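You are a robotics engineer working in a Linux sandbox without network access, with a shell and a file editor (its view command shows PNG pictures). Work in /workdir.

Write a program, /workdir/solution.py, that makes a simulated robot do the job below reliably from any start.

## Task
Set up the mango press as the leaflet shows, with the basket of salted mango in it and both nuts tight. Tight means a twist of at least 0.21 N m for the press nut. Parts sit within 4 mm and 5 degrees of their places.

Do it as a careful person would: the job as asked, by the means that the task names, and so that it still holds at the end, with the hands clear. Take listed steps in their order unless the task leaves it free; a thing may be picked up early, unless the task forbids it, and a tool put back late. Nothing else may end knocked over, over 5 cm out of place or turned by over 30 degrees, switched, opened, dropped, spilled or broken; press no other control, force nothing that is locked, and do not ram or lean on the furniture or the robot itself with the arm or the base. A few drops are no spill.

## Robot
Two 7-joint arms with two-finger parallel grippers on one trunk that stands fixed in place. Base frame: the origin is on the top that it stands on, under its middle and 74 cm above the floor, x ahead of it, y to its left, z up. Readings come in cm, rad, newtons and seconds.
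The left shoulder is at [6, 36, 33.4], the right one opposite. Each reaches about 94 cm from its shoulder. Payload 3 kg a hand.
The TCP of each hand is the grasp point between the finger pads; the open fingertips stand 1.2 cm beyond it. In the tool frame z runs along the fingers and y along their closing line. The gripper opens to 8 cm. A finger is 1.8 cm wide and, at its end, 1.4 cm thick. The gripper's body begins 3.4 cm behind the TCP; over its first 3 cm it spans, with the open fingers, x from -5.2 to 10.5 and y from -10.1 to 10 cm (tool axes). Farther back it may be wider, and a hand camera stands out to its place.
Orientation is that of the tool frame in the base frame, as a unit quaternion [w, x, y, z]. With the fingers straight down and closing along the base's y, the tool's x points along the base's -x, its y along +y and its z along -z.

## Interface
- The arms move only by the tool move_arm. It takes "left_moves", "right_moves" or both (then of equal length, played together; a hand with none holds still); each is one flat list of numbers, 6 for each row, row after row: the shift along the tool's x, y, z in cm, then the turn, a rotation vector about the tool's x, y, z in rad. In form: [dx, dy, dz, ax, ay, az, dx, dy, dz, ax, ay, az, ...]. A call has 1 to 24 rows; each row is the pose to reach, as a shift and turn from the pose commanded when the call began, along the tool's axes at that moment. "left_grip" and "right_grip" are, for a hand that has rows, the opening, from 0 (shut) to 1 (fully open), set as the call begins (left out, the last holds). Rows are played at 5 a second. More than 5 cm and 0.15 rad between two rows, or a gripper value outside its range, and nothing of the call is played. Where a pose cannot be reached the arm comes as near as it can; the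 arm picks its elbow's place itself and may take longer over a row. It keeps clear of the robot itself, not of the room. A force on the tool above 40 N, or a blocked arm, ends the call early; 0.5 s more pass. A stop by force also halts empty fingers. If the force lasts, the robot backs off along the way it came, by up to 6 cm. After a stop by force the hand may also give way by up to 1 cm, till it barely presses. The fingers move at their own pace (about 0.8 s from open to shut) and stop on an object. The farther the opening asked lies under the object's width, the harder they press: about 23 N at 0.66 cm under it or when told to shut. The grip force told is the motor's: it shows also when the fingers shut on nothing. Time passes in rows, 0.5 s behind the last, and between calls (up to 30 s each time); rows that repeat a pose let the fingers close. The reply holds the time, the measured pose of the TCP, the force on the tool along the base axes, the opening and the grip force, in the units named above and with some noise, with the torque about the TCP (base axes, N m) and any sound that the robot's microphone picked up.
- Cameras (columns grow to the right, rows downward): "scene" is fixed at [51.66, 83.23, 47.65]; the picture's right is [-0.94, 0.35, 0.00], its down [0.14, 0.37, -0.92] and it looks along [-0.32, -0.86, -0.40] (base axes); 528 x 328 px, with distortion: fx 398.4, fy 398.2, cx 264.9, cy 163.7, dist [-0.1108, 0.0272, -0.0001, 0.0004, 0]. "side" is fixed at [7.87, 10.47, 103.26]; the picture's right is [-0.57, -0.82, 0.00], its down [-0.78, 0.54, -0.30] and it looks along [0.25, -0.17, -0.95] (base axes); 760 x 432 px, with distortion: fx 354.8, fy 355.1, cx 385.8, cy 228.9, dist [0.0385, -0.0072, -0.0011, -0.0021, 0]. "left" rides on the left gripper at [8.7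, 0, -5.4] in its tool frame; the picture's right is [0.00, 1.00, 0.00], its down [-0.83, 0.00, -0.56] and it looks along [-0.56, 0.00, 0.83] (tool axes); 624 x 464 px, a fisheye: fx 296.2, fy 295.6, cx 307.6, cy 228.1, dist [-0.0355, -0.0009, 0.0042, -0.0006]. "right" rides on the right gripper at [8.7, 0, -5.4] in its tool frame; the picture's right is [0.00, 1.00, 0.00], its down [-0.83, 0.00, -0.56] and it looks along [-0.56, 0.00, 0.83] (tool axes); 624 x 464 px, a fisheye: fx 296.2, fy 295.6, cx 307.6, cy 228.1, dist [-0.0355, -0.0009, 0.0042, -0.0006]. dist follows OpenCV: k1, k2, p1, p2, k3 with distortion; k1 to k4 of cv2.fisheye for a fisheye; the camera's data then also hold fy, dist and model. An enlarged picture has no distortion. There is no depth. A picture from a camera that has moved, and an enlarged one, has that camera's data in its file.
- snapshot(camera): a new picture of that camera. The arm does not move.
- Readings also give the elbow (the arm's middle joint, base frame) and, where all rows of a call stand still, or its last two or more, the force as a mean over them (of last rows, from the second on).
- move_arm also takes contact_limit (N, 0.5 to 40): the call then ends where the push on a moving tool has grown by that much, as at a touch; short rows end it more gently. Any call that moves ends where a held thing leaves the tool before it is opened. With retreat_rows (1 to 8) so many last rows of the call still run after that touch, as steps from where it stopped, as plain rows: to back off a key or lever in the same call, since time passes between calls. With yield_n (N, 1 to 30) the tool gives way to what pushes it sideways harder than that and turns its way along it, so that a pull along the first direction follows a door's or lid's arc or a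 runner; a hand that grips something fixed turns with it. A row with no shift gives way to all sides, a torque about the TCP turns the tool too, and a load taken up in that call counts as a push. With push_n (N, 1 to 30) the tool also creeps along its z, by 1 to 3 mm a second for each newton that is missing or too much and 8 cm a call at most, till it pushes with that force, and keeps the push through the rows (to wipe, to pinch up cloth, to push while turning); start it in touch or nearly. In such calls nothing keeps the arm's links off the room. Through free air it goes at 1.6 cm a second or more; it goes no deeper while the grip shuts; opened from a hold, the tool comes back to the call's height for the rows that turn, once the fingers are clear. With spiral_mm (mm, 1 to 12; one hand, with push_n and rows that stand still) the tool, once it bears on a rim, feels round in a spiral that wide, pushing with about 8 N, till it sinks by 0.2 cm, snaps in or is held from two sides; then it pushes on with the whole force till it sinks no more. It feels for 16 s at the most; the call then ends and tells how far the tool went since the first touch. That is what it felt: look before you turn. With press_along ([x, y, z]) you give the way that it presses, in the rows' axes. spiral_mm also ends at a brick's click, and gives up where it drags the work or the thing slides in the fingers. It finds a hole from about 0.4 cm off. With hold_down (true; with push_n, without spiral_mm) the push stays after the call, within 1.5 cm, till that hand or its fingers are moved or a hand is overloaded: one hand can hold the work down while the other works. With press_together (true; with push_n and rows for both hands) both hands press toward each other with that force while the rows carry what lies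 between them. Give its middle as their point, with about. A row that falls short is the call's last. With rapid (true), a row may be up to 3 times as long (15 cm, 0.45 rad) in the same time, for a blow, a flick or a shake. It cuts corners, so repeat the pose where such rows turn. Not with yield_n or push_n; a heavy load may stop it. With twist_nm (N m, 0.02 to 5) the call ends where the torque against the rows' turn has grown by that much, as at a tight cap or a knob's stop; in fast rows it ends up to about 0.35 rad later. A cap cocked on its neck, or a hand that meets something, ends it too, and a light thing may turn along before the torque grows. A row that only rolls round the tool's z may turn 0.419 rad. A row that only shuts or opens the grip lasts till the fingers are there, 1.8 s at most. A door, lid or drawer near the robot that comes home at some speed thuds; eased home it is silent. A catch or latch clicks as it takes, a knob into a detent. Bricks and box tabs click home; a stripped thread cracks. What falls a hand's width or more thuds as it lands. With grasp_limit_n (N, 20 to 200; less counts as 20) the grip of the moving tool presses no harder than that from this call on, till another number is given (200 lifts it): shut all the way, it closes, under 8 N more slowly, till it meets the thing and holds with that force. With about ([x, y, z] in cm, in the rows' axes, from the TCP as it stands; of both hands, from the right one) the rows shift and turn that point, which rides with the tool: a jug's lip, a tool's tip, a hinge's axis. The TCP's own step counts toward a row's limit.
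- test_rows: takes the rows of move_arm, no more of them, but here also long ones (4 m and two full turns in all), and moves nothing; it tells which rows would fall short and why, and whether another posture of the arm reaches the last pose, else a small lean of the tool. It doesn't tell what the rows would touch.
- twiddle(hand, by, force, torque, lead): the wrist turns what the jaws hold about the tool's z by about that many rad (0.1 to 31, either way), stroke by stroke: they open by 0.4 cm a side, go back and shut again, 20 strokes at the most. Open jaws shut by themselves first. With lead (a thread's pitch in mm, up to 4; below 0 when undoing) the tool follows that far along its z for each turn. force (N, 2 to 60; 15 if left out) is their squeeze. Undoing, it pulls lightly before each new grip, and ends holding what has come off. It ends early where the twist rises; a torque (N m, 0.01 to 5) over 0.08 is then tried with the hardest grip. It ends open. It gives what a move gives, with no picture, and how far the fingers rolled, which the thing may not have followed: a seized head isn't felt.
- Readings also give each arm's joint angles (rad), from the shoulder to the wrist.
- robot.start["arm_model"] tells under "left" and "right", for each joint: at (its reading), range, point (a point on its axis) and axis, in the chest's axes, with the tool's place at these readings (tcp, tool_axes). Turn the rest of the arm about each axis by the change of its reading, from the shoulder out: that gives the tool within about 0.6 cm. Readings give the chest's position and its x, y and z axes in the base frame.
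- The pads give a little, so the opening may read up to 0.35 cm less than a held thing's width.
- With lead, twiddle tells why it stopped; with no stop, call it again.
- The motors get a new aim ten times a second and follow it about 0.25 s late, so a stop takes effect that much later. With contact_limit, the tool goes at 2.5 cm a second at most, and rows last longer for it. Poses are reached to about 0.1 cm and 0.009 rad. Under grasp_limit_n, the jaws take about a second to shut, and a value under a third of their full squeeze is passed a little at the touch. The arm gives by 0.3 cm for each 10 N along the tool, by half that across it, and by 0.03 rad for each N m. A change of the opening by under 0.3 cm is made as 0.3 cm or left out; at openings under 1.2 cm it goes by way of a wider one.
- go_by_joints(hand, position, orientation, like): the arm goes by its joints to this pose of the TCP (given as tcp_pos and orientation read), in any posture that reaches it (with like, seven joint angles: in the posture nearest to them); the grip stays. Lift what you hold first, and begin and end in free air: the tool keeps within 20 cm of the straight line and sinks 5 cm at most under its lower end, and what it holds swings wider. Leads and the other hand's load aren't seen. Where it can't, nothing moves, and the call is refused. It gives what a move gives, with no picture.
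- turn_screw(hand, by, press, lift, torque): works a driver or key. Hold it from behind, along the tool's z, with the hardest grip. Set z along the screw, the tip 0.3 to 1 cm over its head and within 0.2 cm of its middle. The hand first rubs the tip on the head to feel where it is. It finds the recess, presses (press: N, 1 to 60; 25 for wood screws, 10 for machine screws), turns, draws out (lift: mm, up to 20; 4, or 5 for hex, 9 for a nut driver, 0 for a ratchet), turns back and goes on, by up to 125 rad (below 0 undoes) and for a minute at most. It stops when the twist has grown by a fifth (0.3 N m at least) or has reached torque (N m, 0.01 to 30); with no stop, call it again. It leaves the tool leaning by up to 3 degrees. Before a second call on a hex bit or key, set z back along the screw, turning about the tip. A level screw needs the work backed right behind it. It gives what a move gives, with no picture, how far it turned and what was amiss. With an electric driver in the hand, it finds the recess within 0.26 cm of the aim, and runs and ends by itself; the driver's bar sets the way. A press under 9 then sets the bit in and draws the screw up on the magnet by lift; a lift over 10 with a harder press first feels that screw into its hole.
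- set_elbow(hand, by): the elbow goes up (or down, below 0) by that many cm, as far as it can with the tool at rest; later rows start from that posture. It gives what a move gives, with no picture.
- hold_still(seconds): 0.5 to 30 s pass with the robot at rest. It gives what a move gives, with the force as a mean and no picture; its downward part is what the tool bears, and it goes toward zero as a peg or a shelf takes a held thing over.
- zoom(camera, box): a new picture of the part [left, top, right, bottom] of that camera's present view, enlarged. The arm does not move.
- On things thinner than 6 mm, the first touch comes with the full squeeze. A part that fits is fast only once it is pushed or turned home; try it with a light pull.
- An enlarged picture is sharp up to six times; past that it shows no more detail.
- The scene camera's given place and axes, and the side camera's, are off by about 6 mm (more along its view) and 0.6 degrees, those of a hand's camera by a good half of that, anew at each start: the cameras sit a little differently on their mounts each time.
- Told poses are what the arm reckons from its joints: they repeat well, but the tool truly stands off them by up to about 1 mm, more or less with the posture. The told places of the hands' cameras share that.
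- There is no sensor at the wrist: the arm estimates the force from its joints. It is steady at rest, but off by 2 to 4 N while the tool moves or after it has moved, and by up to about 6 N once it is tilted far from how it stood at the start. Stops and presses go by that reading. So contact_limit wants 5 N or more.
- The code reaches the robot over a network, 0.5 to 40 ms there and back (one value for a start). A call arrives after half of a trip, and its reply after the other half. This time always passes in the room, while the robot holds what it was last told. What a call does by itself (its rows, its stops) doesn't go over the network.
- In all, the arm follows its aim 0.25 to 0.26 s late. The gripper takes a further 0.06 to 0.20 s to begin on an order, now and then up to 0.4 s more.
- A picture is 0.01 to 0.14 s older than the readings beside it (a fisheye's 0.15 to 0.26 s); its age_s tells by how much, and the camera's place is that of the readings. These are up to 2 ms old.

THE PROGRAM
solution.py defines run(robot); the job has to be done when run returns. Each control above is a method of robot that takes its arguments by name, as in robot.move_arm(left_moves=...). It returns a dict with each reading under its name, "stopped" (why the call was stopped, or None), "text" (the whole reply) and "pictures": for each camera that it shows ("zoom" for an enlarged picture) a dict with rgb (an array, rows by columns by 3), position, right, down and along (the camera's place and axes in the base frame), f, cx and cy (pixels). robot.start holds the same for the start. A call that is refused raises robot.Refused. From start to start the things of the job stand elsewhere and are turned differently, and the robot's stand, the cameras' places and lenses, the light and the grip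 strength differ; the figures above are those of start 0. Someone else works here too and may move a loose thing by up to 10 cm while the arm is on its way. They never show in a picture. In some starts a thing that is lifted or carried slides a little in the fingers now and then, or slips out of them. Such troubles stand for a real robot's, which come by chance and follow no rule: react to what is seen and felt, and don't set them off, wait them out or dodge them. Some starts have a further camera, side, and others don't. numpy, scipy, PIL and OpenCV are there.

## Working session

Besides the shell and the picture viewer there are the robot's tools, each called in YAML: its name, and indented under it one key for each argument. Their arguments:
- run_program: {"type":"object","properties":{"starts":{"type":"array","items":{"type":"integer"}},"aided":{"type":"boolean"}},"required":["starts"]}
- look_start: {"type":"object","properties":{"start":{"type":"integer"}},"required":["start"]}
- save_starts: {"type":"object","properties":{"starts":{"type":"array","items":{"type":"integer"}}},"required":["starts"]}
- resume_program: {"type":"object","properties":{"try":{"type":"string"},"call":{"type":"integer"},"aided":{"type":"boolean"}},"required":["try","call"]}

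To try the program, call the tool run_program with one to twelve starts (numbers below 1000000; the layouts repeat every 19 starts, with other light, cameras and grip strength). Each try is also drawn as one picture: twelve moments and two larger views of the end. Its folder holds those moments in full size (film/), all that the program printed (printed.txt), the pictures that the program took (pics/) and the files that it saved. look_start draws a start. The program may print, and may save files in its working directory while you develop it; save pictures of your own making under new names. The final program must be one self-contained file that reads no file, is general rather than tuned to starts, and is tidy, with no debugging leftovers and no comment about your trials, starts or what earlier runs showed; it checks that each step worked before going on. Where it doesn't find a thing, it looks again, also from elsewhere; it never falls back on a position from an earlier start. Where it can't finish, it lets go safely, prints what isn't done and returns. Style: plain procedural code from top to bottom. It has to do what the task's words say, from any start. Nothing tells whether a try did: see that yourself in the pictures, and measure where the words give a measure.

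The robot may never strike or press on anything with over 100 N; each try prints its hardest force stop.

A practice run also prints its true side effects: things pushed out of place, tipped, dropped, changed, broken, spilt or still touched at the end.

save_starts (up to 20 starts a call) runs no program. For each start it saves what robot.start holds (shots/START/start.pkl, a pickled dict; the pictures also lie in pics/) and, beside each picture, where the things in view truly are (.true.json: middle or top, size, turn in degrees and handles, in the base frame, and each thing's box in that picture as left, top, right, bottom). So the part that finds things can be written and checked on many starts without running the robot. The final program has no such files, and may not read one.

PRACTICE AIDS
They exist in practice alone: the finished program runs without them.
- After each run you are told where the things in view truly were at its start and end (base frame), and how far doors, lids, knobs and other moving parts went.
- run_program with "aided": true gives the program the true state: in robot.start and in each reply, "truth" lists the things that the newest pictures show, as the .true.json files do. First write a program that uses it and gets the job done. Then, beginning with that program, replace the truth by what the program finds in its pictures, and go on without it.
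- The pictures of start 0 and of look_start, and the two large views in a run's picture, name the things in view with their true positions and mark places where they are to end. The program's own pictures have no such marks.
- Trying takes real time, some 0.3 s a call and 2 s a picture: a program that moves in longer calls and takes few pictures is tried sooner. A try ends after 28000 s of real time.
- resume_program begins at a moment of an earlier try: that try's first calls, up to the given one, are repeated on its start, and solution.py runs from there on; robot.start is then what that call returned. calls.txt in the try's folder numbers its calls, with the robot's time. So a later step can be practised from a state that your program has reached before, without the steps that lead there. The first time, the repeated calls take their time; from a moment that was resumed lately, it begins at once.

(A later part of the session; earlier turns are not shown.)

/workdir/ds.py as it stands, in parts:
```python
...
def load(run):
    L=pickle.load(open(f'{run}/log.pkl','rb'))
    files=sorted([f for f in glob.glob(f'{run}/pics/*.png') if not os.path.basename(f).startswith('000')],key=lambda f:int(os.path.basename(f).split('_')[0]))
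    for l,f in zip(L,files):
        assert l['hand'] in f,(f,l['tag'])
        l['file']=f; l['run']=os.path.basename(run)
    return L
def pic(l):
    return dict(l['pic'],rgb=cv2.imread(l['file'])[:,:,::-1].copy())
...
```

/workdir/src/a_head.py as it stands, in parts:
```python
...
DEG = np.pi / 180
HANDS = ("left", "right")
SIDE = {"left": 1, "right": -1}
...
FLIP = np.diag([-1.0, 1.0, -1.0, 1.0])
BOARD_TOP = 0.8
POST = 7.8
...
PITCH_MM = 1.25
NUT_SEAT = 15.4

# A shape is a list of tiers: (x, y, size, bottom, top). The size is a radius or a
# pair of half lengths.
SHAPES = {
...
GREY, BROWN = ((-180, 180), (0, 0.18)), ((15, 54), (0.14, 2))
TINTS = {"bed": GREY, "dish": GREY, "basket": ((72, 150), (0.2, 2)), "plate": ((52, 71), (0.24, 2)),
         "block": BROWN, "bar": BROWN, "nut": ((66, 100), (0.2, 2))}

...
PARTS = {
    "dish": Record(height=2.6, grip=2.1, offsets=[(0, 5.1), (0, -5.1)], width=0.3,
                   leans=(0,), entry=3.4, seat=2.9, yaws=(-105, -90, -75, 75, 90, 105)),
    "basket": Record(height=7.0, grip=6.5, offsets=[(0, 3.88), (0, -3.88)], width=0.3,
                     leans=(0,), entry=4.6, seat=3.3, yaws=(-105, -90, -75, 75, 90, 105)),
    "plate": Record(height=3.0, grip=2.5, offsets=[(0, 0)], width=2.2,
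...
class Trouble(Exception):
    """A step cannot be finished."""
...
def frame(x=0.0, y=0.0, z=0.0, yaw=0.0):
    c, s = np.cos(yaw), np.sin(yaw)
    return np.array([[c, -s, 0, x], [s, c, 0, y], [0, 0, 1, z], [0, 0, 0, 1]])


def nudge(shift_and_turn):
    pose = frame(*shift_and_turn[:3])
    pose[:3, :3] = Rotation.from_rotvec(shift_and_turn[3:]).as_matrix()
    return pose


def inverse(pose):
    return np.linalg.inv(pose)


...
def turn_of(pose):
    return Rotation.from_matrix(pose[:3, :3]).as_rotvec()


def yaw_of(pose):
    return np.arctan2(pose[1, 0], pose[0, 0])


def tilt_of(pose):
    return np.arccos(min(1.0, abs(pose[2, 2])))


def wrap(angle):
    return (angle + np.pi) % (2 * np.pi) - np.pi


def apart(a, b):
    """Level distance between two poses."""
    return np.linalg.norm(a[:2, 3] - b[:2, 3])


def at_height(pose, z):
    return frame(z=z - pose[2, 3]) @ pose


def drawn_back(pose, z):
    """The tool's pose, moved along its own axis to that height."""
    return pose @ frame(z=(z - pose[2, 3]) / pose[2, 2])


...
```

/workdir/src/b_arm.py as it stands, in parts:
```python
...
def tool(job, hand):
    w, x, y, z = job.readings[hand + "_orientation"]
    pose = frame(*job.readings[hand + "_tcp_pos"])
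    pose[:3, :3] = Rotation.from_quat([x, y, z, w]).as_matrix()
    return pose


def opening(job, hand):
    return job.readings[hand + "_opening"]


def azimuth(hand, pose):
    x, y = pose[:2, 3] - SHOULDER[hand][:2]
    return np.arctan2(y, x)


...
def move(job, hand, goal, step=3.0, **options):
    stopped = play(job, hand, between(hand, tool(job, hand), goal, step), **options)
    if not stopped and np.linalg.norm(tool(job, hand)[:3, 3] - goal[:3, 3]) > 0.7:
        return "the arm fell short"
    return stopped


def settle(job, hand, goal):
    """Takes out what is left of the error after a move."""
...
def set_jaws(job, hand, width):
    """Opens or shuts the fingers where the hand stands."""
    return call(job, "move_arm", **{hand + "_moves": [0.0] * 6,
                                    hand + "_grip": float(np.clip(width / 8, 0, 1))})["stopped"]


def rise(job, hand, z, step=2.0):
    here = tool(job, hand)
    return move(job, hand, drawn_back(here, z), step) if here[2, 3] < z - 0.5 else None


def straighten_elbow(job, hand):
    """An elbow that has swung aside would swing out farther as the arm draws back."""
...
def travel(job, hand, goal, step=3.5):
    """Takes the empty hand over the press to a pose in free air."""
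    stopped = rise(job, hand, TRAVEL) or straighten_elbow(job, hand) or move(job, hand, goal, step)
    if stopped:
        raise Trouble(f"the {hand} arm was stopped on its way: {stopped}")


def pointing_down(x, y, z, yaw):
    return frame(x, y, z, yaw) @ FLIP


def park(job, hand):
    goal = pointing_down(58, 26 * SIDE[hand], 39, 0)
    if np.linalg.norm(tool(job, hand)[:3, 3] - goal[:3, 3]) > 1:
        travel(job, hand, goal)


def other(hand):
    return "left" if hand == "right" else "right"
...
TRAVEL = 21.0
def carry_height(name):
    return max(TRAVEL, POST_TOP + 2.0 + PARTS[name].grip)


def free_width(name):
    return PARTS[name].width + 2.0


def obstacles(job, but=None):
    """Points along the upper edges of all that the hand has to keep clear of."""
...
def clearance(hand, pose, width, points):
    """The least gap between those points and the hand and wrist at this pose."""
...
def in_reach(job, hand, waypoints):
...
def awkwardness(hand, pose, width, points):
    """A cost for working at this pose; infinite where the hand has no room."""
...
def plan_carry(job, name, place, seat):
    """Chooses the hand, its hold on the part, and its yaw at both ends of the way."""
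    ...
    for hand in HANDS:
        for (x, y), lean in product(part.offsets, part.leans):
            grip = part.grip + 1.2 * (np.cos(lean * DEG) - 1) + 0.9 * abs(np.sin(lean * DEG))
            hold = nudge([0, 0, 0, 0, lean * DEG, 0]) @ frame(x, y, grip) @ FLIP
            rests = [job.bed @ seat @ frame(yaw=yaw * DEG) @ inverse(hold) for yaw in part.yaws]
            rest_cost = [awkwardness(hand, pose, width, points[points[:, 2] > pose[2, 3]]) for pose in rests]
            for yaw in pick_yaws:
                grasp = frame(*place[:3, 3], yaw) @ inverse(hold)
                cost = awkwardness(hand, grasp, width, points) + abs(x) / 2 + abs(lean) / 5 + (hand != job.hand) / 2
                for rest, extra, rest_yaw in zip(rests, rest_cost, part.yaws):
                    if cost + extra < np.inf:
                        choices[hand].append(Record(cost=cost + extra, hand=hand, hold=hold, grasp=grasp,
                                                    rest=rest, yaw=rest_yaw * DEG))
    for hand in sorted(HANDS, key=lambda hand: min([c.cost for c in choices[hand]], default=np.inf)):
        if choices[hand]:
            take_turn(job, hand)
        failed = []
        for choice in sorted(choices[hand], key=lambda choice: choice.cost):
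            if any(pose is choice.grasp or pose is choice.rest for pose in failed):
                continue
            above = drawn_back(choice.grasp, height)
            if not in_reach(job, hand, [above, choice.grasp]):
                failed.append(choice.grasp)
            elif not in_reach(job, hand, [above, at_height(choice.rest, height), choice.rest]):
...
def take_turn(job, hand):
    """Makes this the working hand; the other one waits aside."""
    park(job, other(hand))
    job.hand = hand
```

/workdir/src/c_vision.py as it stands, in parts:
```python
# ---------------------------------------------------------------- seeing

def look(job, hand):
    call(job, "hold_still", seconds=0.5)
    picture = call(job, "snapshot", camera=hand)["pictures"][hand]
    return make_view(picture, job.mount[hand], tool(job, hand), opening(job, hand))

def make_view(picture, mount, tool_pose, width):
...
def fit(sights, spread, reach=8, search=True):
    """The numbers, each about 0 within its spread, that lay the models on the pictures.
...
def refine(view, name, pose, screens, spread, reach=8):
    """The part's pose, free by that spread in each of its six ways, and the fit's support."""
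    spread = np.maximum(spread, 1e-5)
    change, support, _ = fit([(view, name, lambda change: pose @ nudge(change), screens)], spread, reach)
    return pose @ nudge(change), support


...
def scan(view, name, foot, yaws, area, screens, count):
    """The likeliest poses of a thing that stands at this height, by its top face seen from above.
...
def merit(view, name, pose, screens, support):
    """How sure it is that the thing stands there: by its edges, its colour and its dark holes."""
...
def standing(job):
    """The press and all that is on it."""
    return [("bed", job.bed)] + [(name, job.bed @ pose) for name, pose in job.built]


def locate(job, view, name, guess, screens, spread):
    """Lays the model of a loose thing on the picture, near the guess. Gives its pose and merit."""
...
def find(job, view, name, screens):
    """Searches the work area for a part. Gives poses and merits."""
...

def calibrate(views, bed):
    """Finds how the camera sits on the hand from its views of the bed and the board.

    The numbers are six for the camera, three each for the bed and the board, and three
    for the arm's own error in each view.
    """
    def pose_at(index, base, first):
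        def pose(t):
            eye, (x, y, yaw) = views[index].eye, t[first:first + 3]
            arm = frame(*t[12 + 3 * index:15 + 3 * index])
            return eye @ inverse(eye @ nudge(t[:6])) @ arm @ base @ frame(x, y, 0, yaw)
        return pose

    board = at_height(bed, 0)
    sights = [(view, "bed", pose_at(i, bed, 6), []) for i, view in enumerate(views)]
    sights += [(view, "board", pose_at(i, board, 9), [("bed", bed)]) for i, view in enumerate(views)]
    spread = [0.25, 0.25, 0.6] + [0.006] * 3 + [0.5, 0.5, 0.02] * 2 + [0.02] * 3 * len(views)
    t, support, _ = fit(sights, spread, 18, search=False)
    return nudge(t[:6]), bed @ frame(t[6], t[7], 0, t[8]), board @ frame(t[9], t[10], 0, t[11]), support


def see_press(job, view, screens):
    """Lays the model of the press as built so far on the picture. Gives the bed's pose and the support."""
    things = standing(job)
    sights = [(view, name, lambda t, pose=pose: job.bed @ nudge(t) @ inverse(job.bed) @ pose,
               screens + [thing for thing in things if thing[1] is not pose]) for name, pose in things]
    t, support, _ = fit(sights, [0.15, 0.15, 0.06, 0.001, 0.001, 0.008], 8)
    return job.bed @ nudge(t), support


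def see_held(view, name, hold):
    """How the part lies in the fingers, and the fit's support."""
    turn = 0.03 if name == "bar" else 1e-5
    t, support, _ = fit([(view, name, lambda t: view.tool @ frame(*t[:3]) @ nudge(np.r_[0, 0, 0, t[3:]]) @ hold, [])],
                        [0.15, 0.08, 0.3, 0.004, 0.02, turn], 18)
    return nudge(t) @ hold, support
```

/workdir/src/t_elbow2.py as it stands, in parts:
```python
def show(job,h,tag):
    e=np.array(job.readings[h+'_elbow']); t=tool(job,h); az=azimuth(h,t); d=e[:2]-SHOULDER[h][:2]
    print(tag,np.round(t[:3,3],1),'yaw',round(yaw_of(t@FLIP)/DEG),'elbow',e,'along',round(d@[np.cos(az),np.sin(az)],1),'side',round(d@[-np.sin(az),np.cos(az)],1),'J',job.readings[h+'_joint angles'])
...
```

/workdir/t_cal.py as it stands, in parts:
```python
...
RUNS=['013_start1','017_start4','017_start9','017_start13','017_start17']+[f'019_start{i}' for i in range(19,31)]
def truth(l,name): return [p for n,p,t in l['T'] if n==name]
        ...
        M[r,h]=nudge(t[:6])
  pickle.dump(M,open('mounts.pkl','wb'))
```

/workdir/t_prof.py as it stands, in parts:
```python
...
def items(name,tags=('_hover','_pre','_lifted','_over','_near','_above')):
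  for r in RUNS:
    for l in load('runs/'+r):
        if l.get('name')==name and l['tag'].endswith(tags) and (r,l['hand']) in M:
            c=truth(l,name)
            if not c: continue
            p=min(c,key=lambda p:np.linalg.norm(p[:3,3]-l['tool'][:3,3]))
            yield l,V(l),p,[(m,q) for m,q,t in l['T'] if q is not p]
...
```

```bash
cd /workdir && python3 - <<'E'
p='src/b_arm.py'; s=open(p).read()
s=s.replace('''    stopped = rise(job, hand, TRAVEL) or straighten_elbow(job, hand) or move(job, hand, goal, step)
    if stopped:
        raise Trouble(f"the {hand} arm was stopped on its way: {stopped}")
''','''    return rise(job, hand, TRAVEL) or straighten_elbow(job, hand) or move(job, hand, goal, step)


def must(stopped, doing):
    if stopped:
        raise Trouble(f"while {doing}: {stopped.split(';')[0]}")
''')
s=s.replace('''        travel(job, hand, goal)


def other''','''        must(travel(job, hand, goal), f"taking the {hand} arm aside")


def other''')
s=s.replace('''                cost = awkwardness(hand, grasp, width, points) + abs(x) / 2 + abs(lean) / 5 + (hand != job.hand) / 2
                for rest, extra, rest_yaw in zip(rests, rest_cost, part.yaws):
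                    if cost + extra < np.inf:
                        choices[hand].append(Record(cost=cost + extra, hand=hand, hold=hold, grasp=grasp,
                                                    rest=rest, yaw=rest_yaw * DEG))
''','''                cost = awkwardness(hand, grasp, width, points) + abs(x) / 2 + abs(lean) / 5 + (hand != job.hand) / 2
                cost += 10 * sum(hand == by and np.abs(pose - grasp).max() < 0.5 for by, pose in job.barred)
                for rest, extra, rest_yaw in zip(rests, rest_cost, part.yaws):
                    swing = abs(wrap(rest_yaw * DEG - yaw)) * (3 if name == "bar" else 0.2)
                    if cost + extra < np.inf:
                        choices[hand].append(Record(cost=cost + extra + swing, name=name, hand=hand, hold=hold,
                                                    grasp=grasp, rest=rest, seat=seat @ frame(yaw=rest_yaw * DEG)))
''')
s+='''def go_to(job, options):
    """Takes the first hand that can follow its waypoints to the first of them, and names it."""
    for hand, waypoints in options:
        take_turn(job, hand)
        if in_reach(job, hand, waypoints) and not travel(job, hand, waypoints[0]):
            return hand
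    return None


'''
open(p,'w').write(s)

p='src/c_vision.py'; s=open(p).read()
s=s.replace('def calibrate(views, bed):','def calibrate(views, bed, board):').replace('''    board = at_height(bed, 0)
    sights''','''    sights''')
a=s.index('def see_press('); b=s.index('def see_held(')
s=s[:a]+'''def find_base(views, name):
    """Finds the board or the bare bed in these views, or gives None."""
    foot, step = (0, 2) if name == "board" else (BOARD_TOP, 5)
    best, most = None, SURE
    for view in views:
        for guess, _ in scan(view, name, foot, np.arange(-20, 21, step) * DEG, (0, 65, -60, 60), [], 3):
            fits = [refine(each, name, guess, [], [0.7, 0.7, 0.03, 0, 0, 0.03], 14) for each in views]
            sure = np.mean([merit(each, name, pose, [], support) for each, (pose, support) in zip(views, fits)])
            if sure > most:
                best, most = at_height(fits[0][0], foot), sure
    return best


def fit_press(job, view, guess, screens, spread):
    """Lays the model of the press as built so far on the picture. Gives the bed's pose and the support."""
    base = at_height(guess, BOARD_TOP)
    pieces = [("bed", np.eye(4))] + job.built
    sights = [(view, name, lambda t, piece=piece: base @ frame(*t) @ piece,
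               screens + [(kind, base @ pose) for kind, pose in pieces if pose is not piece])
              for name, piece in pieces]
    t, support, _ = fit(sights, [spread, spread, 0.06, spread / 20], 8 if spread < 0.3 else 18)
    return base @ frame(*t), support


def track_press(job, view, screens):
    """Notes where the press stands now. Tells how far it has moved."""
    bed, support = fit_press(job, view, job.bed, screens, 0.15)
    if support < 0.48:
        x, y = job.bed[:2, 3]
        yaws = yaw_of(job.bed) + np.arange(-30, 31, 5) * DEG
        for guess, _ in scan(view, "bed", BOARD_TOP, yaws, (x - 25, x + 25, y - 28, y + 28), screens, 3):
            rough, _ = fit_press(job, view, guess, screens, 0.7)
            elsewhere, better = fit_press(job, view, rough, screens, 0.15)
            if better > support + 0.03:
                bed, support = elsewhere, better
    if support < SURE:
        raise Trouble("the press cannot be made out")
    moved, job.bed = apart(bed, job.bed), bed
    return moved


'''+s[b:]
a=s.index('def see_held(')
s=s[:a]+'''def see_held(view, name, hold):
    """How the part lies in the fingers, and the fit's support."""
    def held(t):
        return nudge(t) @ hold

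    spread = [0.15, 0.08, 0.3, 0.004] + ([0.02, 0.03] if name == "bar" else [0.008, 1e-5])
    t, support, _ = fit([(view, name, lambda t: view.tool @ held(t), [])], spread, 18)
    return held(t), support


def see_seated(job, view, name, seat):
    """How far the part stands off its seat on the press, or None where it does not show there."""
    track_press(job, view, [(name, job.bed @ seat)])
    pose, support = refine(view, name, job.bed @ seat, standing(job), [0.1, 0.1, 0.3, 0.02, 0.02, 0.01], 14)
    return inverse(job.bed @ seat) @ pose if support > 0.42 else None


'''
s=s.replace('''# ---------------------------------------------------------------- seeing

''','''# ---------------------------------------------------------------- seeing

SURE = 0.35


''')
open(p,'w').write(s)
p='src/a_head.py'; s=open(p).read()
s=s.replace('TINTS = {"bed": GREY, "dish": GREY, "basket": ((72, 150), (0.2, 2)), "plate": ((52, 71), (0.24, 2)),\n         "block": BROWN,','TINTS = {"board": GREY, "bed": GREY, "dish": GREY, "basket": ((72, 150), (0.2, 2)),\n         "plate": ((52, 71), (0.24, 2)), "block": BROWN,')
open(p,'w').write(s)
E
cat > src/d_job.py <<'E'
# ---------------------------------------------------------------- finding the way about

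def survey(job, inward=0):
    """Both hands look along the board, each from its own end."""
    for hand in (job.hand, other(job.hand)):
        vantage = pointing_down(44, (27 - inward) * SIDE[hand], 34, -90 * DEG * SIDE[hand])
        must(travel(job, hand, vantage), "going to look at the board")
    return [look(job, hand) for hand in HANDS]


def tune_camera(job, hand, first_view):
    """Looks at the bed from three more sides and learns how this hand's camera sits."""
    views = [first_view]
    for yaw, z, ahead in ((30, 22, 1), (-60, 30, -2), (-150, 22, 1)):
        vantage = job.bed @ pointing_down(0, 0, z - BOARD_TOP, yaw * DEG * SIDE[hand]) @ frame(ahead)
        if go_to(job, [(hand, [vantage])]):
            views.append(look(job, hand))
    mount, bed, board, support = calibrate(views, job.bed, job.board)
    if len(views) < 3 or support < 0.55:
        return False
    job.mount[hand], job.bed, job.board = job.mount[hand] @ mount, bed, board
    first_view.eye = first_view.eye @ mount
    return True


def get_bearings(job):
    """Finds the board and the bed and tunes both cameras. Gives two views of the board."""
    for hand in HANDS:
        must(rise(job, hand, 34, 3.0), "raising the hands")
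    for inward in (0, 7, -5):
        views = survey(job, inward)
        board, bed = find_base(views, "board"), find_base(views, "bed")
        if board is not None and bed is not None:
            job.board, job.bed = board, bed
            if tune_camera(job, "right", views[1]) and tune_camera(job, "left", views[0]):
                return views
    raise Trouble("the press bed was not found")


def take_stock(job, views):
    """Lists the loose parts that these views show. Tells whether that is all of them."""
    job.loose, complete = [], True
    for name in ("basket", "plate", "bar", "dish", "block", "nut"):
        wanted = (2 if name == "nut" else 1) - sum(name == built for built, _ in job.built)
        hits = [hit for view in views if wanted for hit in find(job, view, name, standing(job) + job.loose)]
        for pose, sure in sorted(hits, key=lambda hit: -hit[1]):
            if wanted and sure > SURE and all(apart(pose, taken) > 2.5 for _, taken in job.loose):
                job.loose.append((name, pose))
                wanted -= 1
        complete &= not wanted
    return complete


def search(job, views):
    """Takes stock, and looks from further places as long as a part is missing."""
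    for x, y, yaw in ((2, -17, 0), (2, 17, 0), (0, -8, -90), (0, 8, 90)):
        if take_stock(job, views):
            return
        vantage = job.board @ pointing_down(x, y, 30, yaw * DEG)
        hands = sorted(HANDS, key=lambda hand: awkwardness(hand, vantage, 8, obstacles(job)))
        hand = go_to(job, [(hand, [vantage]) for hand in hands])
        if hand:
            views = views + [look(job, hand)]
    take_stock(job, views)


def place_of(job, name):
    if all(name != loose for loose, _ in job.loose):
        search(job, survey(job))
    for loose, pose in job.loose:
        if name == loose:
            return pose
    raise Trouble(f"the {name} was not found")


# ---------------------------------------------------------------- picking up

def aim_grasp(job, plan):
    """Looks at the part from where the hand is and lays the grasp on it."""
    name, place = plan.name, place_of(job, plan.name)
    view = look(job, plan.hand)
    job.loose = [thing for thing in job.loose if thing[1] is not place]
    screens = standing(job) + job.loose
    pose, sure = locate(job, view, name, place, screens, 0.25)
    for elsewhere, surer in find(job, view, name, screens):
        if surer > sure + 0.1:
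            pose, sure = elsewhere, surer
    if sure < SURE:
        raise Trouble(f"the {name} is no longer where it was")
    job.loose.insert(0, (name, pose))
    turn = wrap(2 * (yaw_of(pose) - yaw_of(place))) / 2
    if apart(pose, place) > 0.7 or abs(turn) > 5 * DEG:
        raise Trouble(f"the {name} has been moved")
    plan.grasp = frame(*pose[:3, 3], turn) @ frame(*-place[:3, 3]) @ plan.grasp


def go_down(job, plan, goal):
    stopped = move(job, plan.hand, goal, 0.5, contact_limit=9) or settle(job, plan.hand, goal)
    if stopped:
        job.barred.append((plan.hand, plan.grasp))
        job.loose = []
    must(stopped, f"reaching for the {plan.name}")


def pick_up(job, name, seat):
    part = PARTS[name]
    plan = plan_carry(job, name, place_of(job, name), seat)
    hand = plan.hand
    stopped = travel(job, hand, drawn_back(plan.grasp, carry_height(name)))
    if stopped:
        job.barred.append((hand, plan.grasp))
    must(stopped, f"going to the {name}")
    set_jaws(job, hand, free_width(name))
    aim_grasp(job, plan)
    go_down(job, plan, drawn_back(plan.grasp, BOARD_TOP + part.height + 2.5))
    aim_grasp(job, plan)
    go_down(job, plan, plan.grasp)
    job.carried = plan
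    set_jaws(job, hand, 0)
    if not max(0.04, part.width - 0.5) < opening(job, hand) < part.width + 0.4:
        raise Trouble(f"the fingers did not close on the {name}")
    must(rise(job, hand, carry_height(name), 1.5), f"lifting the {name}")
    return plan


def let_go(job):
    """Puts back what the working hand still holds, and takes the hand up."""
    plan, hand = job.carried, job.hand
    if plan:
        here = tool(job, hand)
        if opening(job, hand) > 0.04 and np.linalg.norm(here[:3, 3] - plan.grasp[:3, 3]) > 0.5:
            height = carry_height(plan.name)
            if apart(here, drawn_back(plan.grasp, here[2, 3])) > 1:
                move(job, hand, at_height(here, height), 1.0)
                move(job, hand, drawn_back(plan.grasp, height), 2.0)
            move(job, hand, plan.grasp, 0.5, contact_limit=8)
        set_jaws(job, hand, free_width(plan.name))
        job.carried = None
    rise(job, hand, TRAVEL)


# ---------------------------------------------------------------- building

def tool_for(job, plan, foot):
    """Where the tool has to be for the held part to stand over its seat with its foot at this height."""
    return frame(z=foot - PARTS[plan.name].seat) @ job.bed @ plan.seat @ inverse(plan.hold)


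def check_hold(job, plan):
    view = look(job, plan.hand)
    hold, support = see_held(view, plan.name, plan.hold)
    if opening(job, plan.hand) < 0.04 or support < SURE:
        raise Trouble(f"the {plan.name} does not lie in the fingers as it should")
    plan.hold = hold
    return view


def line_up(job, plan):
    """Measures the held part and the press in one picture. Tells how far the press has moved."""
    view = check_hold(job, plan)
    return track_press(job, view, [(plan.name, view.tool @ plan.hold)])


def is_home(job, plan):
    check_hold(job, plan)
    return (tool(job, plan.hand) @ plan.hold)[2, 3] < PARTS[plan.name].seat + 0.27


def set_down(job, plan):
    name, hand, part = plan.name, plan.hand, PARTS[plan.name]
    doing, high = f"bringing the {name} to the press", carry_height(name) - part.grip
    for attempt in range(4):
        must(move(job, hand, at_height(tool(job, hand), carry_height(name)), 1.0), doing)
        must(move(job, hand, tool_for(job, plan, high), 2.0), doing)
        line_up(job, plan)
        must(move(job, hand, tool_for(job, plan, high), 1.0), doing)
        if move(job, hand, tool_for(job, plan, part.entry + 0.8), 0.5, contact_limit=9) or line_up(job, plan) > 0.5:
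            continue
        must(settle(job, hand, tool_for(job, plan, part.entry + 0.4)), doing)
        move(job, hand, tool_for(job, plan, part.seat - 0.35), 0.2, contact_limit=8)
        if is_home(job, plan):
            return
        if attempt:
            down = [float(value) for value in -tool(job, hand)[2, :3]]
            call(job, "move_arm", **{hand + "_moves": [0.0] * 12}, push_n=7, spiral_mm=3, press_along=down)
            if is_home(job, plan):
                return
    raise Trouble(f"the {name} did not go into its place")


def check_seat(job, name, seat):
    """How far the part stands off its seat; None where it shows there from no side."""
    error = see_seated(job, look(job, job.hand), name, seat)
    for yaw in (50, -50):
        if error is None:
            vantage = job.bed @ seat @ pointing_down(0, 0, 0, yaw * DEG)
            if go_to(job, [(job.hand, [at_height(vantage, TRAVEL + 3)])]):
                error = see_seated(job, look(job, job.hand), name, seat)
    return error


def sits_well(error):
    return error is not None and np.linalg.norm(error[:3, 3]) < 0.4 and tilt_of(error) < 5 * DEG


def put_on(job, name, seat):
    """Fetches the part and seats it on the press. Gives its pose there."""
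    plan = pick_up(job, name, seat)
    set_down(job, plan)
    set_jaws(job, plan.hand, PARTS[name].width + 1.2)
    job.carried = None
    place = place_of(job, name)
    job.loose = [thing for thing in job.loose if thing[1] is not place]
    must(rise(job, plan.hand, max(TRAVEL, tool(job, plan.hand)[2, 3] + 5)), f"leaving the {name}")
    if not sits_well(check_seat(job, name, plan.seat)):
        raise Trouble(f"the {name} does not sit in its place")
    return plan.seat


def run_down(job, hand, grip, turns, torque):
    """Turns the nut on. Tells whether the twist rose to that torque."""
    must(move(job, hand, grip, 0.4, contact_limit=8) or settle(job, hand, grip), "reaching for the nut on its post")
    reply = call(job, "twiddle", hand=hand, by=turns * 2 * np.pi, lead=PITCH_MM, torque=torque)
    stopped = reply["stopped"] or ""
    if "hold nothing" in stopped:
        raise Trouble("the nut has come off its post")
    return "twist" in stopped


def tighten(job, start):
    """Screws the nut down from the top of its post. Gives its pose there."""
    seat = at_height(start, NUT_SEAT - BOARD_TOP)

    def grip(hand, z=NUT_SEAT + 1.7):
        axis = job.bed @ seat
        return pointing_down(*axis[:2, 3], z, azimuth(hand, axis) - SIDE[hand] * 60 * DEG)

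    hand = go_to(job, [(hand, [grip(hand, TRAVEL), grip(hand)]) for hand in (job.hand, other(job.hand))])
    if not hand:
        raise Trouble("neither hand can get at the nut on its post")
    set_jaws(job, hand, free_width("nut"))
    for _ in range(3):
        track_press(job, look(job, hand), [("nut", job.bed @ start)])
        must(settle(job, hand, grip(hand, TRAVEL)), "reaching for the nut on its post")
        tight = any(run_down(job, hand, grip(hand), 4.9, TIGHT_NM) for _ in range(4))
        if tight:
            run_down(job, hand, grip(hand), 0.4, TIGHT_NM + 0.1)
        must(rise(job, hand, TRAVEL, 1.0), "leaving the nut")
        if sits_well(check_seat(job, "nut", seat)) and tight:
            return seat
        must(travel(job, hand, grip(hand, TRAVEL)), "going back to the nut")
    raise Trouble("the nut did not come down tight")


def build(job, name, y):
    """Puts one part on the press, with fresh tries where something goes wrong."""
    for tries_left in range(6, -1, -1):
        try:
            pose = put_on(job, name, frame(0, y, PARTS[name].seat - BOARD_TOP))
            job.built.append((name, tighten(job, pose) if name == "nut" else pose))
            return
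        except Trouble as trouble:
            if not tries_left:
                raise
            print(f"Trying the {name} again: {trouble}.")
            let_go(job)


def run(robot):
    job = Record(robot=robot, readings=robot.start, hand="left", mount={hand: np.eye(4) for hand in HANDS},
                 board=None, bed=None, loose=[], built=[], barred=[], carried=None)
    steps = [("dish", 0), ("basket", 0), ("plate", 0), ("block", 0), ("bar", 0), ("nut", POST), ("nut", -POST)]
    try:
        search(job, get_bearings(job))
        for name, y in steps:
            build(job, name, y)
        print("The mango press is set up, and both nuts are tight.")
    except (Trouble, robot.Refused) as trouble:
        let_go(job)
        print(f"Stopped: {trouble}. Not done: {', '.join(name for name, _ in steps[len(job.built):])}.")
    travel(job, job.hand, aside(job.hand))
E
python3 - <<'E'
p='src/b_arm.py'; s=open(p).read()
s=s.replace('''def park(job, hand):
    goal = pointing_down(58, 26 * SIDE[hand], 39, 0)
    if np.linalg.norm(tool(job, hand)[:3, 3] - goal[:3, 3]) > 1:
        must(travel(job, hand, goal), f"taking the {hand} arm aside")
''','''def aside(hand):
    return pointing_down(58, 26 * SIDE[hand], 39, 0)
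''')
s=s.replace('''    park(job, other(hand))
    job.hand = hand
''','''    idle = other(hand)
    if np.linalg.norm(tool(job, idle)[:3, 3] - aside(idle)[:3, 3]) > 1:
        must(travel(job, idle, aside(idle)), f"taking the {idle} arm aside")
    job.hand = hand
''')
open(p,'w').write(s)
p='src/a_head.py'; s=open(p).read()
s=s.replace("NUT_SEAT = 15.4\n","NUT_SEAT = 15.4\n# The twist asked of the wrist: 0.21 N m at the nut, plus the friction in the arm's joints.\nTIGHT_NM = 0.3\n")
open(p,'w').write(s)
E
cat > src/z_dev.py <<'E'


# ==== DEV HOOKS
import pickle, time
NAMES={'brine dish':'dish','mango basket':'basket','pressing plate':'plate','pressure block':'block','press bar':'bar','press nut':'nut','press bed':'bed'}
LOG=[]; STATE=Record(job=None,truth=None,worst=0)
def say(*a):
    with open('log.txt','a') as f: print(f"[{STATE.job.readings['time_s']:.0f} p{len(LOG)}]",*a,file=f)
def r2(a): return np.round(a,2).tolist()
_call=call
def call(job,control,**a):
    STATE.job=job
    r=_call(job,control,**a)
    if r.get('truth'): STATE.truth=r['truth']
    if 'right_elbow' in r and job.board is not None:
        gap=r['right_elbow'][1]-job.board[1,3]+52
        if gap<2: say('ELBOW gap',round(gap,1),r['right_elbow'],r['right_tcp_pos'])
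    if control=='test_rows' and 'fall short' in r['text']: say('  no:',r['text'][:110].replace('\n',' '))
    if control=='twiddle': say('twiddle',a,r.get('fingers rolled'),r.get('strokes'),r['stopped'],r[a['hand']+'_tcp_pos'],r[a['hand']+'_wrist_force'])
    elif r['stopped']: say('  stop',control,r['stopped'][:110],r.get(job.hand+'_tcp_pos'),r.get(job.hand+'_wrist_force'))
    if 'spiral_mm' in a or control in('go_by_joints','set_elbow'): say(control,a if 'spiral_mm' in a else '',r['text'][-300:].replace('\n',' ') if 'spiral_mm' in a else '')
    for line in r['text'].split('\n'):
        if line.lower().startswith(('sound','heard')): say('SOUND',line)
    return r
_look=look
def look(job,hand):
    STATE.truth=None; v=_look(job,hand); T=[]
    for t in STATE.truth or []:
        if t['name'] in NAMES:
            n=NAMES[t['name']]; c=t['centre']
            T.append((n,frame(c[0],c[1],c[2]-t['size'][2]/2 if n!='bed' else 0.8,(t['yaw']+(90 if n=='bed' else 0))*DEG),t['tilt']))
    import sys
    LOG.append(dict(tag=sys._getframe(1).f_code.co_name,hand=hand,pic={k:x for k,x in v.lens.items() if k!='rgb'},tool=v.tool,opening=opening(job,hand),T=T,bed=job.bed,board=job.board,built=list(job.built),loose=list(job.loose),mount=job.mount[hand],time=job.readings['time_s'],plan=job.carried and dict(vars(job.carried))))
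    pickle.dump(LOG,open('log.pkl','wb')); v.T=T
    return v
def off(view,name,pose):
    c=[(p,t) for n,p,t in view.T if n==name]
    if not c: return ''
    p,t=min(c,key=lambda a:np.linalg.norm(a[0][:3,3]-pose[:3,3])); return f"err {r2((pose-p)[:3,3])} tilt {t} yaw {yaw_of(p)/DEG:.0f}"
def hook(name,show):
    f=globals()[name]
    def g(*a,**k):
        r=f(*a,**k); show(r,*a,**k); return r
    globals()[name]=g
hook('calibrate',lambda r,*a:say('calib',r2(r[0][:3,3]),r2(r[1][:2,3]),r2(r[2][:2,3]),round(r[3],2)))
hook('take_stock',lambda r,job,views:say('stock',r,[(n,r2(p[:3,3])) for n,p in job.loose]))
hook('plan_carry',lambda c,job,name,place,seat:say('PLAN',name,c.hand,r2(c.grasp[:3,3]),round(yaw_of(c.grasp@FLIP)/DEG),'->',round(yaw_of(c.seat)/DEG),'lean',round(tilt_of(c.grasp)/DEG),'cost',round(c.cost,1),'room',round(clearance(c.hand,c.grasp,free_width(name),obstacles(job,place)),1)))
hook('locate',lambda r,job,view,name,guess,screens,spread:spread==0.25 and say('  locate',name,r2(r[0][:3,3]),round(r[1],2),off(view,name,r[0])))
hook('see_held',lambda r,view,name,hold:say('  held',name,r2(r[0][:3,3]),r2(turn_of(r[0]@inverse(hold))/DEG),'foot',r2((view.tool@r[0])[2,3]),round(r[1],2),'open',LOG[-1]['opening'],off(view,name,view.tool@r[0])))
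hook('fit_press',lambda r,job,view,guess,screens,spread:say('  press',r2(r[0][:3,3]),round(yaw_of(r[0])/DEG,1),round(r[1],2),off(view,'bed',r[0])))
hook('refine',lambda r,view,name,pose,screens,spread,reach=8:spread[3]==0.02 and say('  seated',name,r2((inverse(pose)@r[0])[:3,3]),round(tilt_of(r[0])/DEG,1),round(r[1],2),off(view,name,r[0])))
_let_go=let_go
def let_go(job):
    import sys; say('LET GO',sys.exc_info()[1]); _let_go(job)
E
cat > mk.sh <<'E'
#!/bin/bash
# mk.sh dev | final
cd /workdir; cat src/a_head.py src/b_arm.py src/c_vision.py src/d_job.py > solution.py
[ "$1" = dev ] && cat src/z_dev.py >> solution.py
python3 -c "import solution" && rm -rf __pycache__ && wc -l solution.py
E
chmod +x mk.sh; ./mk.sh dev
cat > t_base.py <<'E'
from t_cal import *
exec(open('src/d_job.py').read()[open('src/d_job.py').read().index('def take_stock'):open('src/d_job.py').read().index('def search')],take_stock_g:=find.__globals__); take_stock=take_stock_g['take_stock']
M=pickle.load(open('mounts.pkl','rb'))
for r in RUNS:
    S=[l for l in load('runs/'+r) if l['tag']=='survey']; t0=time.time()
    Vs=[make_view(pic(l),np.eye(4),l['tool'],l['opening']) for l in S]; bed=truth(S[0],'bed')[0]
    b=[find_base(Vs,n) for n in('board','bed')]
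    Vs=[make_view(pic(l),M.get((r,l['hand']),np.eye(4)),l['tool'],l['opening']) for l in S]
    job=Record(bed=bed,board=at_height(bed,0),built=[]); ok=take_stock(job,Vs)
    print(r,[None if p is None else round(apart(p,bed),1).item() for p in b],ok,[round(min(apart(p,q) for l in S for q in truth(l,n)),1).item() for n,p in job.loose],round(time.time()-t0,1))
E
python3 t_base.py
```

```text
1107 solution.py
013_start1 [0.9, 0.4] True [0.1, 0.1, 0.0, 0.1, 0.1, 0.0, 0.1] 6.2
017_start4 [0.4, 0.5] False [0.2, 0.2, 0.1, 0.1, 0.3, 0.1] 6.1
017_start9 [0.7, 0.7] True [0.5, 0.1, 0.8, 0.1, 0.1, 0.6, 0.7] 6.0
017_start13 [0.3, 0.4] True [0.6, 0.1, 0.5, 0.1, 0.1, 0.6, 0.6] 6.0
017_start17 [0.3, 0.4] True [0.4, 0.2, 0.1, 0.1, 0.2, 0.2, 0.2] 5.9
019_start19 [0.4, 0.2] True [0.1, 0.1, 0.2, 0.1, 0.1, 0.1, 0.1] 5.6
019_start20 [0.3, 0.4] True [0.1, 0.1, 0.1, 0.2, 0.2, 0.1, 0.0] 5.8
019_start21 [0.6, 0.6] True [0.1, 0.1, 0.1, 0.1, 0.2, 0.1, 0.1] 5.7
019_start22 [0.2, 0.3] True [0.0, 0.1, 0.0, 0.1, 0.2, 0.0, 0.1] 5.9
019_start23 [0.6, 0.5] True [0.1, 0.2, 0.1, 0.1, 0.2, 0.1, 0.1] 5.7
019_start24 [0.4, 0.5] True [0.1, 0.2, 0.1, 0.2, 0.3, 0.1, 0.1] 5.8
019_start25 [0.5, 0.5] True [0.0, 0.1, 0.1, 0.2, 0.1, 0.0, 0.0] 5.8
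019_start26 [0.9, 0.9] True [0.1, 0.0, 0.2, 0.2, 0.1, 0.1, 0.1] 5.8
019_start27 [0.7, 0.7] True [0.1, 0.2, 0.0, 0.1, 0.1, 0.0, 0.0] 5.8
019_start28 [0.3, 0.2] True [0.1, 0.0, 0.1, 0.1, 0.0, 0.0, 0.0] 5.8
019_start29 [0.3, 0.6] True [0.1, 0.2, 0.1, 0.1, 0.1, 0.1, 0.1] 5.7
019_start30 [0.3, 0.4] True [0.1, 0.1, 0.1, 0.2, 0.1, 0.1, 0.1] 5.7
```

run_program:
  starts: [4,20]
  aided: true

```text
start 4: the program ran to its end; ended at 957 s after 459 calls; force stops 0; side effects: none; picture: runs/020_start4/film.png
truly, at the start (base frame, cm): brine dish middle [38.2, 22.8, 2.1], turned -90.0 degrees; mango basket middle [40.3, -16.1, 4.3], turned -113.0 degrees; pressing plate middle [24.0, 22.7, 2.3], turned 83.0 degrees; pressure block middle [21.3, 32.7, 3.5], turned -58.0 degrees; press bar middle [23.8, -18.9, 1.6], turned -90.0 degrees; press nut middle [29.5, -23.6, 1.5], turned -26.0 degrees; press nut middle [39.0, -26.3, 1.5], turned 78.0 degrees; mango press leaflet middle [58.7, 0.0, 13.3], turned -87.0 degrees; press bed middle [33.0, 3.3, 8.6], turned -90.0 degrees; press work board middle [33.0, 3.3, 0.4], turned -90.0 degrees
truly, at the end (base frame, cm): brine dish middle [33.0, 3.4, 4.2], turned -123.0 degrees; mango basket middle [33.0, 3.4, 6.8], turned -114.0 degrees; pressing plate middle [33.1, 3.4, 10.0], turned 81.0 degrees; pressure block middle [33.1, 3.3, 12.0], turned 2.0 degrees; press bar middle [33.0, 3.3, 14.6], turned -91.0 degrees; press nut middle [32.9, -4.5, 16.1], turned -34.0 degrees; press nut middle [33.0, 11.1, 16.1], turned 122.0 degrees; mango press leaflet middle [58.7, 0.0, 13.3], turned -87.0 degrees
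Trying the block again: while bringing the block to the press: stopped in row 8 (right hand): the held thing left the tool.
Trying the block again: the block has been moved.
Trying the nut again: the nut has been moved.
Trying the nut again: while lifting the nut: stopped in row 5 (right hand): the held thing left the tool.
The mango press is set up, and both nuts are tight.

start 20: the program ran to its end; ended at 981 s after 469 calls; force stops 0; side effects: none; picture: runs/020_start20/film.png
truly, at the start (base frame, cm): brine dish middle [38.2, 22.8, 2.1], turned -90.0 degrees; mango basket middle [38.8, -16.2, 4.3], turned -90.0 degrees; pressing plate middle [27.1, 23.9, 2.3], turned -175.0 degrees; pressure block middle [26.8, 33.9, 3.5], turned 39.0 degrees; press bar middle [23.8, -18.9, 1.6], turned -90.0 degrees; press nut middle [22.0, -1.2, 1.5], turned 27.0 degrees; press nut middle [31.2, -11.7, 1.5], turned -154.0 degrees; mango press leaflet middle [58.2, 2.5, 13.3], turned -95.0 degrees; press bed middle [33.0, 3.3, 8.6], turned -90.0 degrees; press work board middle [33.0, 3.3, 0.4], turned -90.0 degrees
truly, at the end (base frame, cm): brine dish middle [33.0, 3.3, 4.2], turned -121.0 degrees; mango basket middle [33.1, 3.3, 6.8], turned -90.0 degrees; pressing plate middle [33.1, 3.3, 10.0], turned -167.0 degrees; pressure block middle [33.1, 3.3, 12.0], turned 49.0 degrees; press bar middle [33.0, 3.4, 14.6], turned -90.0 degrees; press nut middle [33.0, -4.5, 16.1], turned 90.0 degrees; press nut middle [33.0, 11.1, 16.1], turned -169.0 degrees; mango press leaflet middle [58.2, 2.5, 13.3], turned -95.0 degrees
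Trying the plate again: the plate does not lie in the fingers as it should.
Trying the plate again: the plate has been moved.
Trying the plate again: the plate does not lie in the fingers as it should.
Trying the bar again: while lifting the bar: stopped in row 13 (left hand): the held thing left the tool.
The mango press is set up, and both nuts are tight.
```

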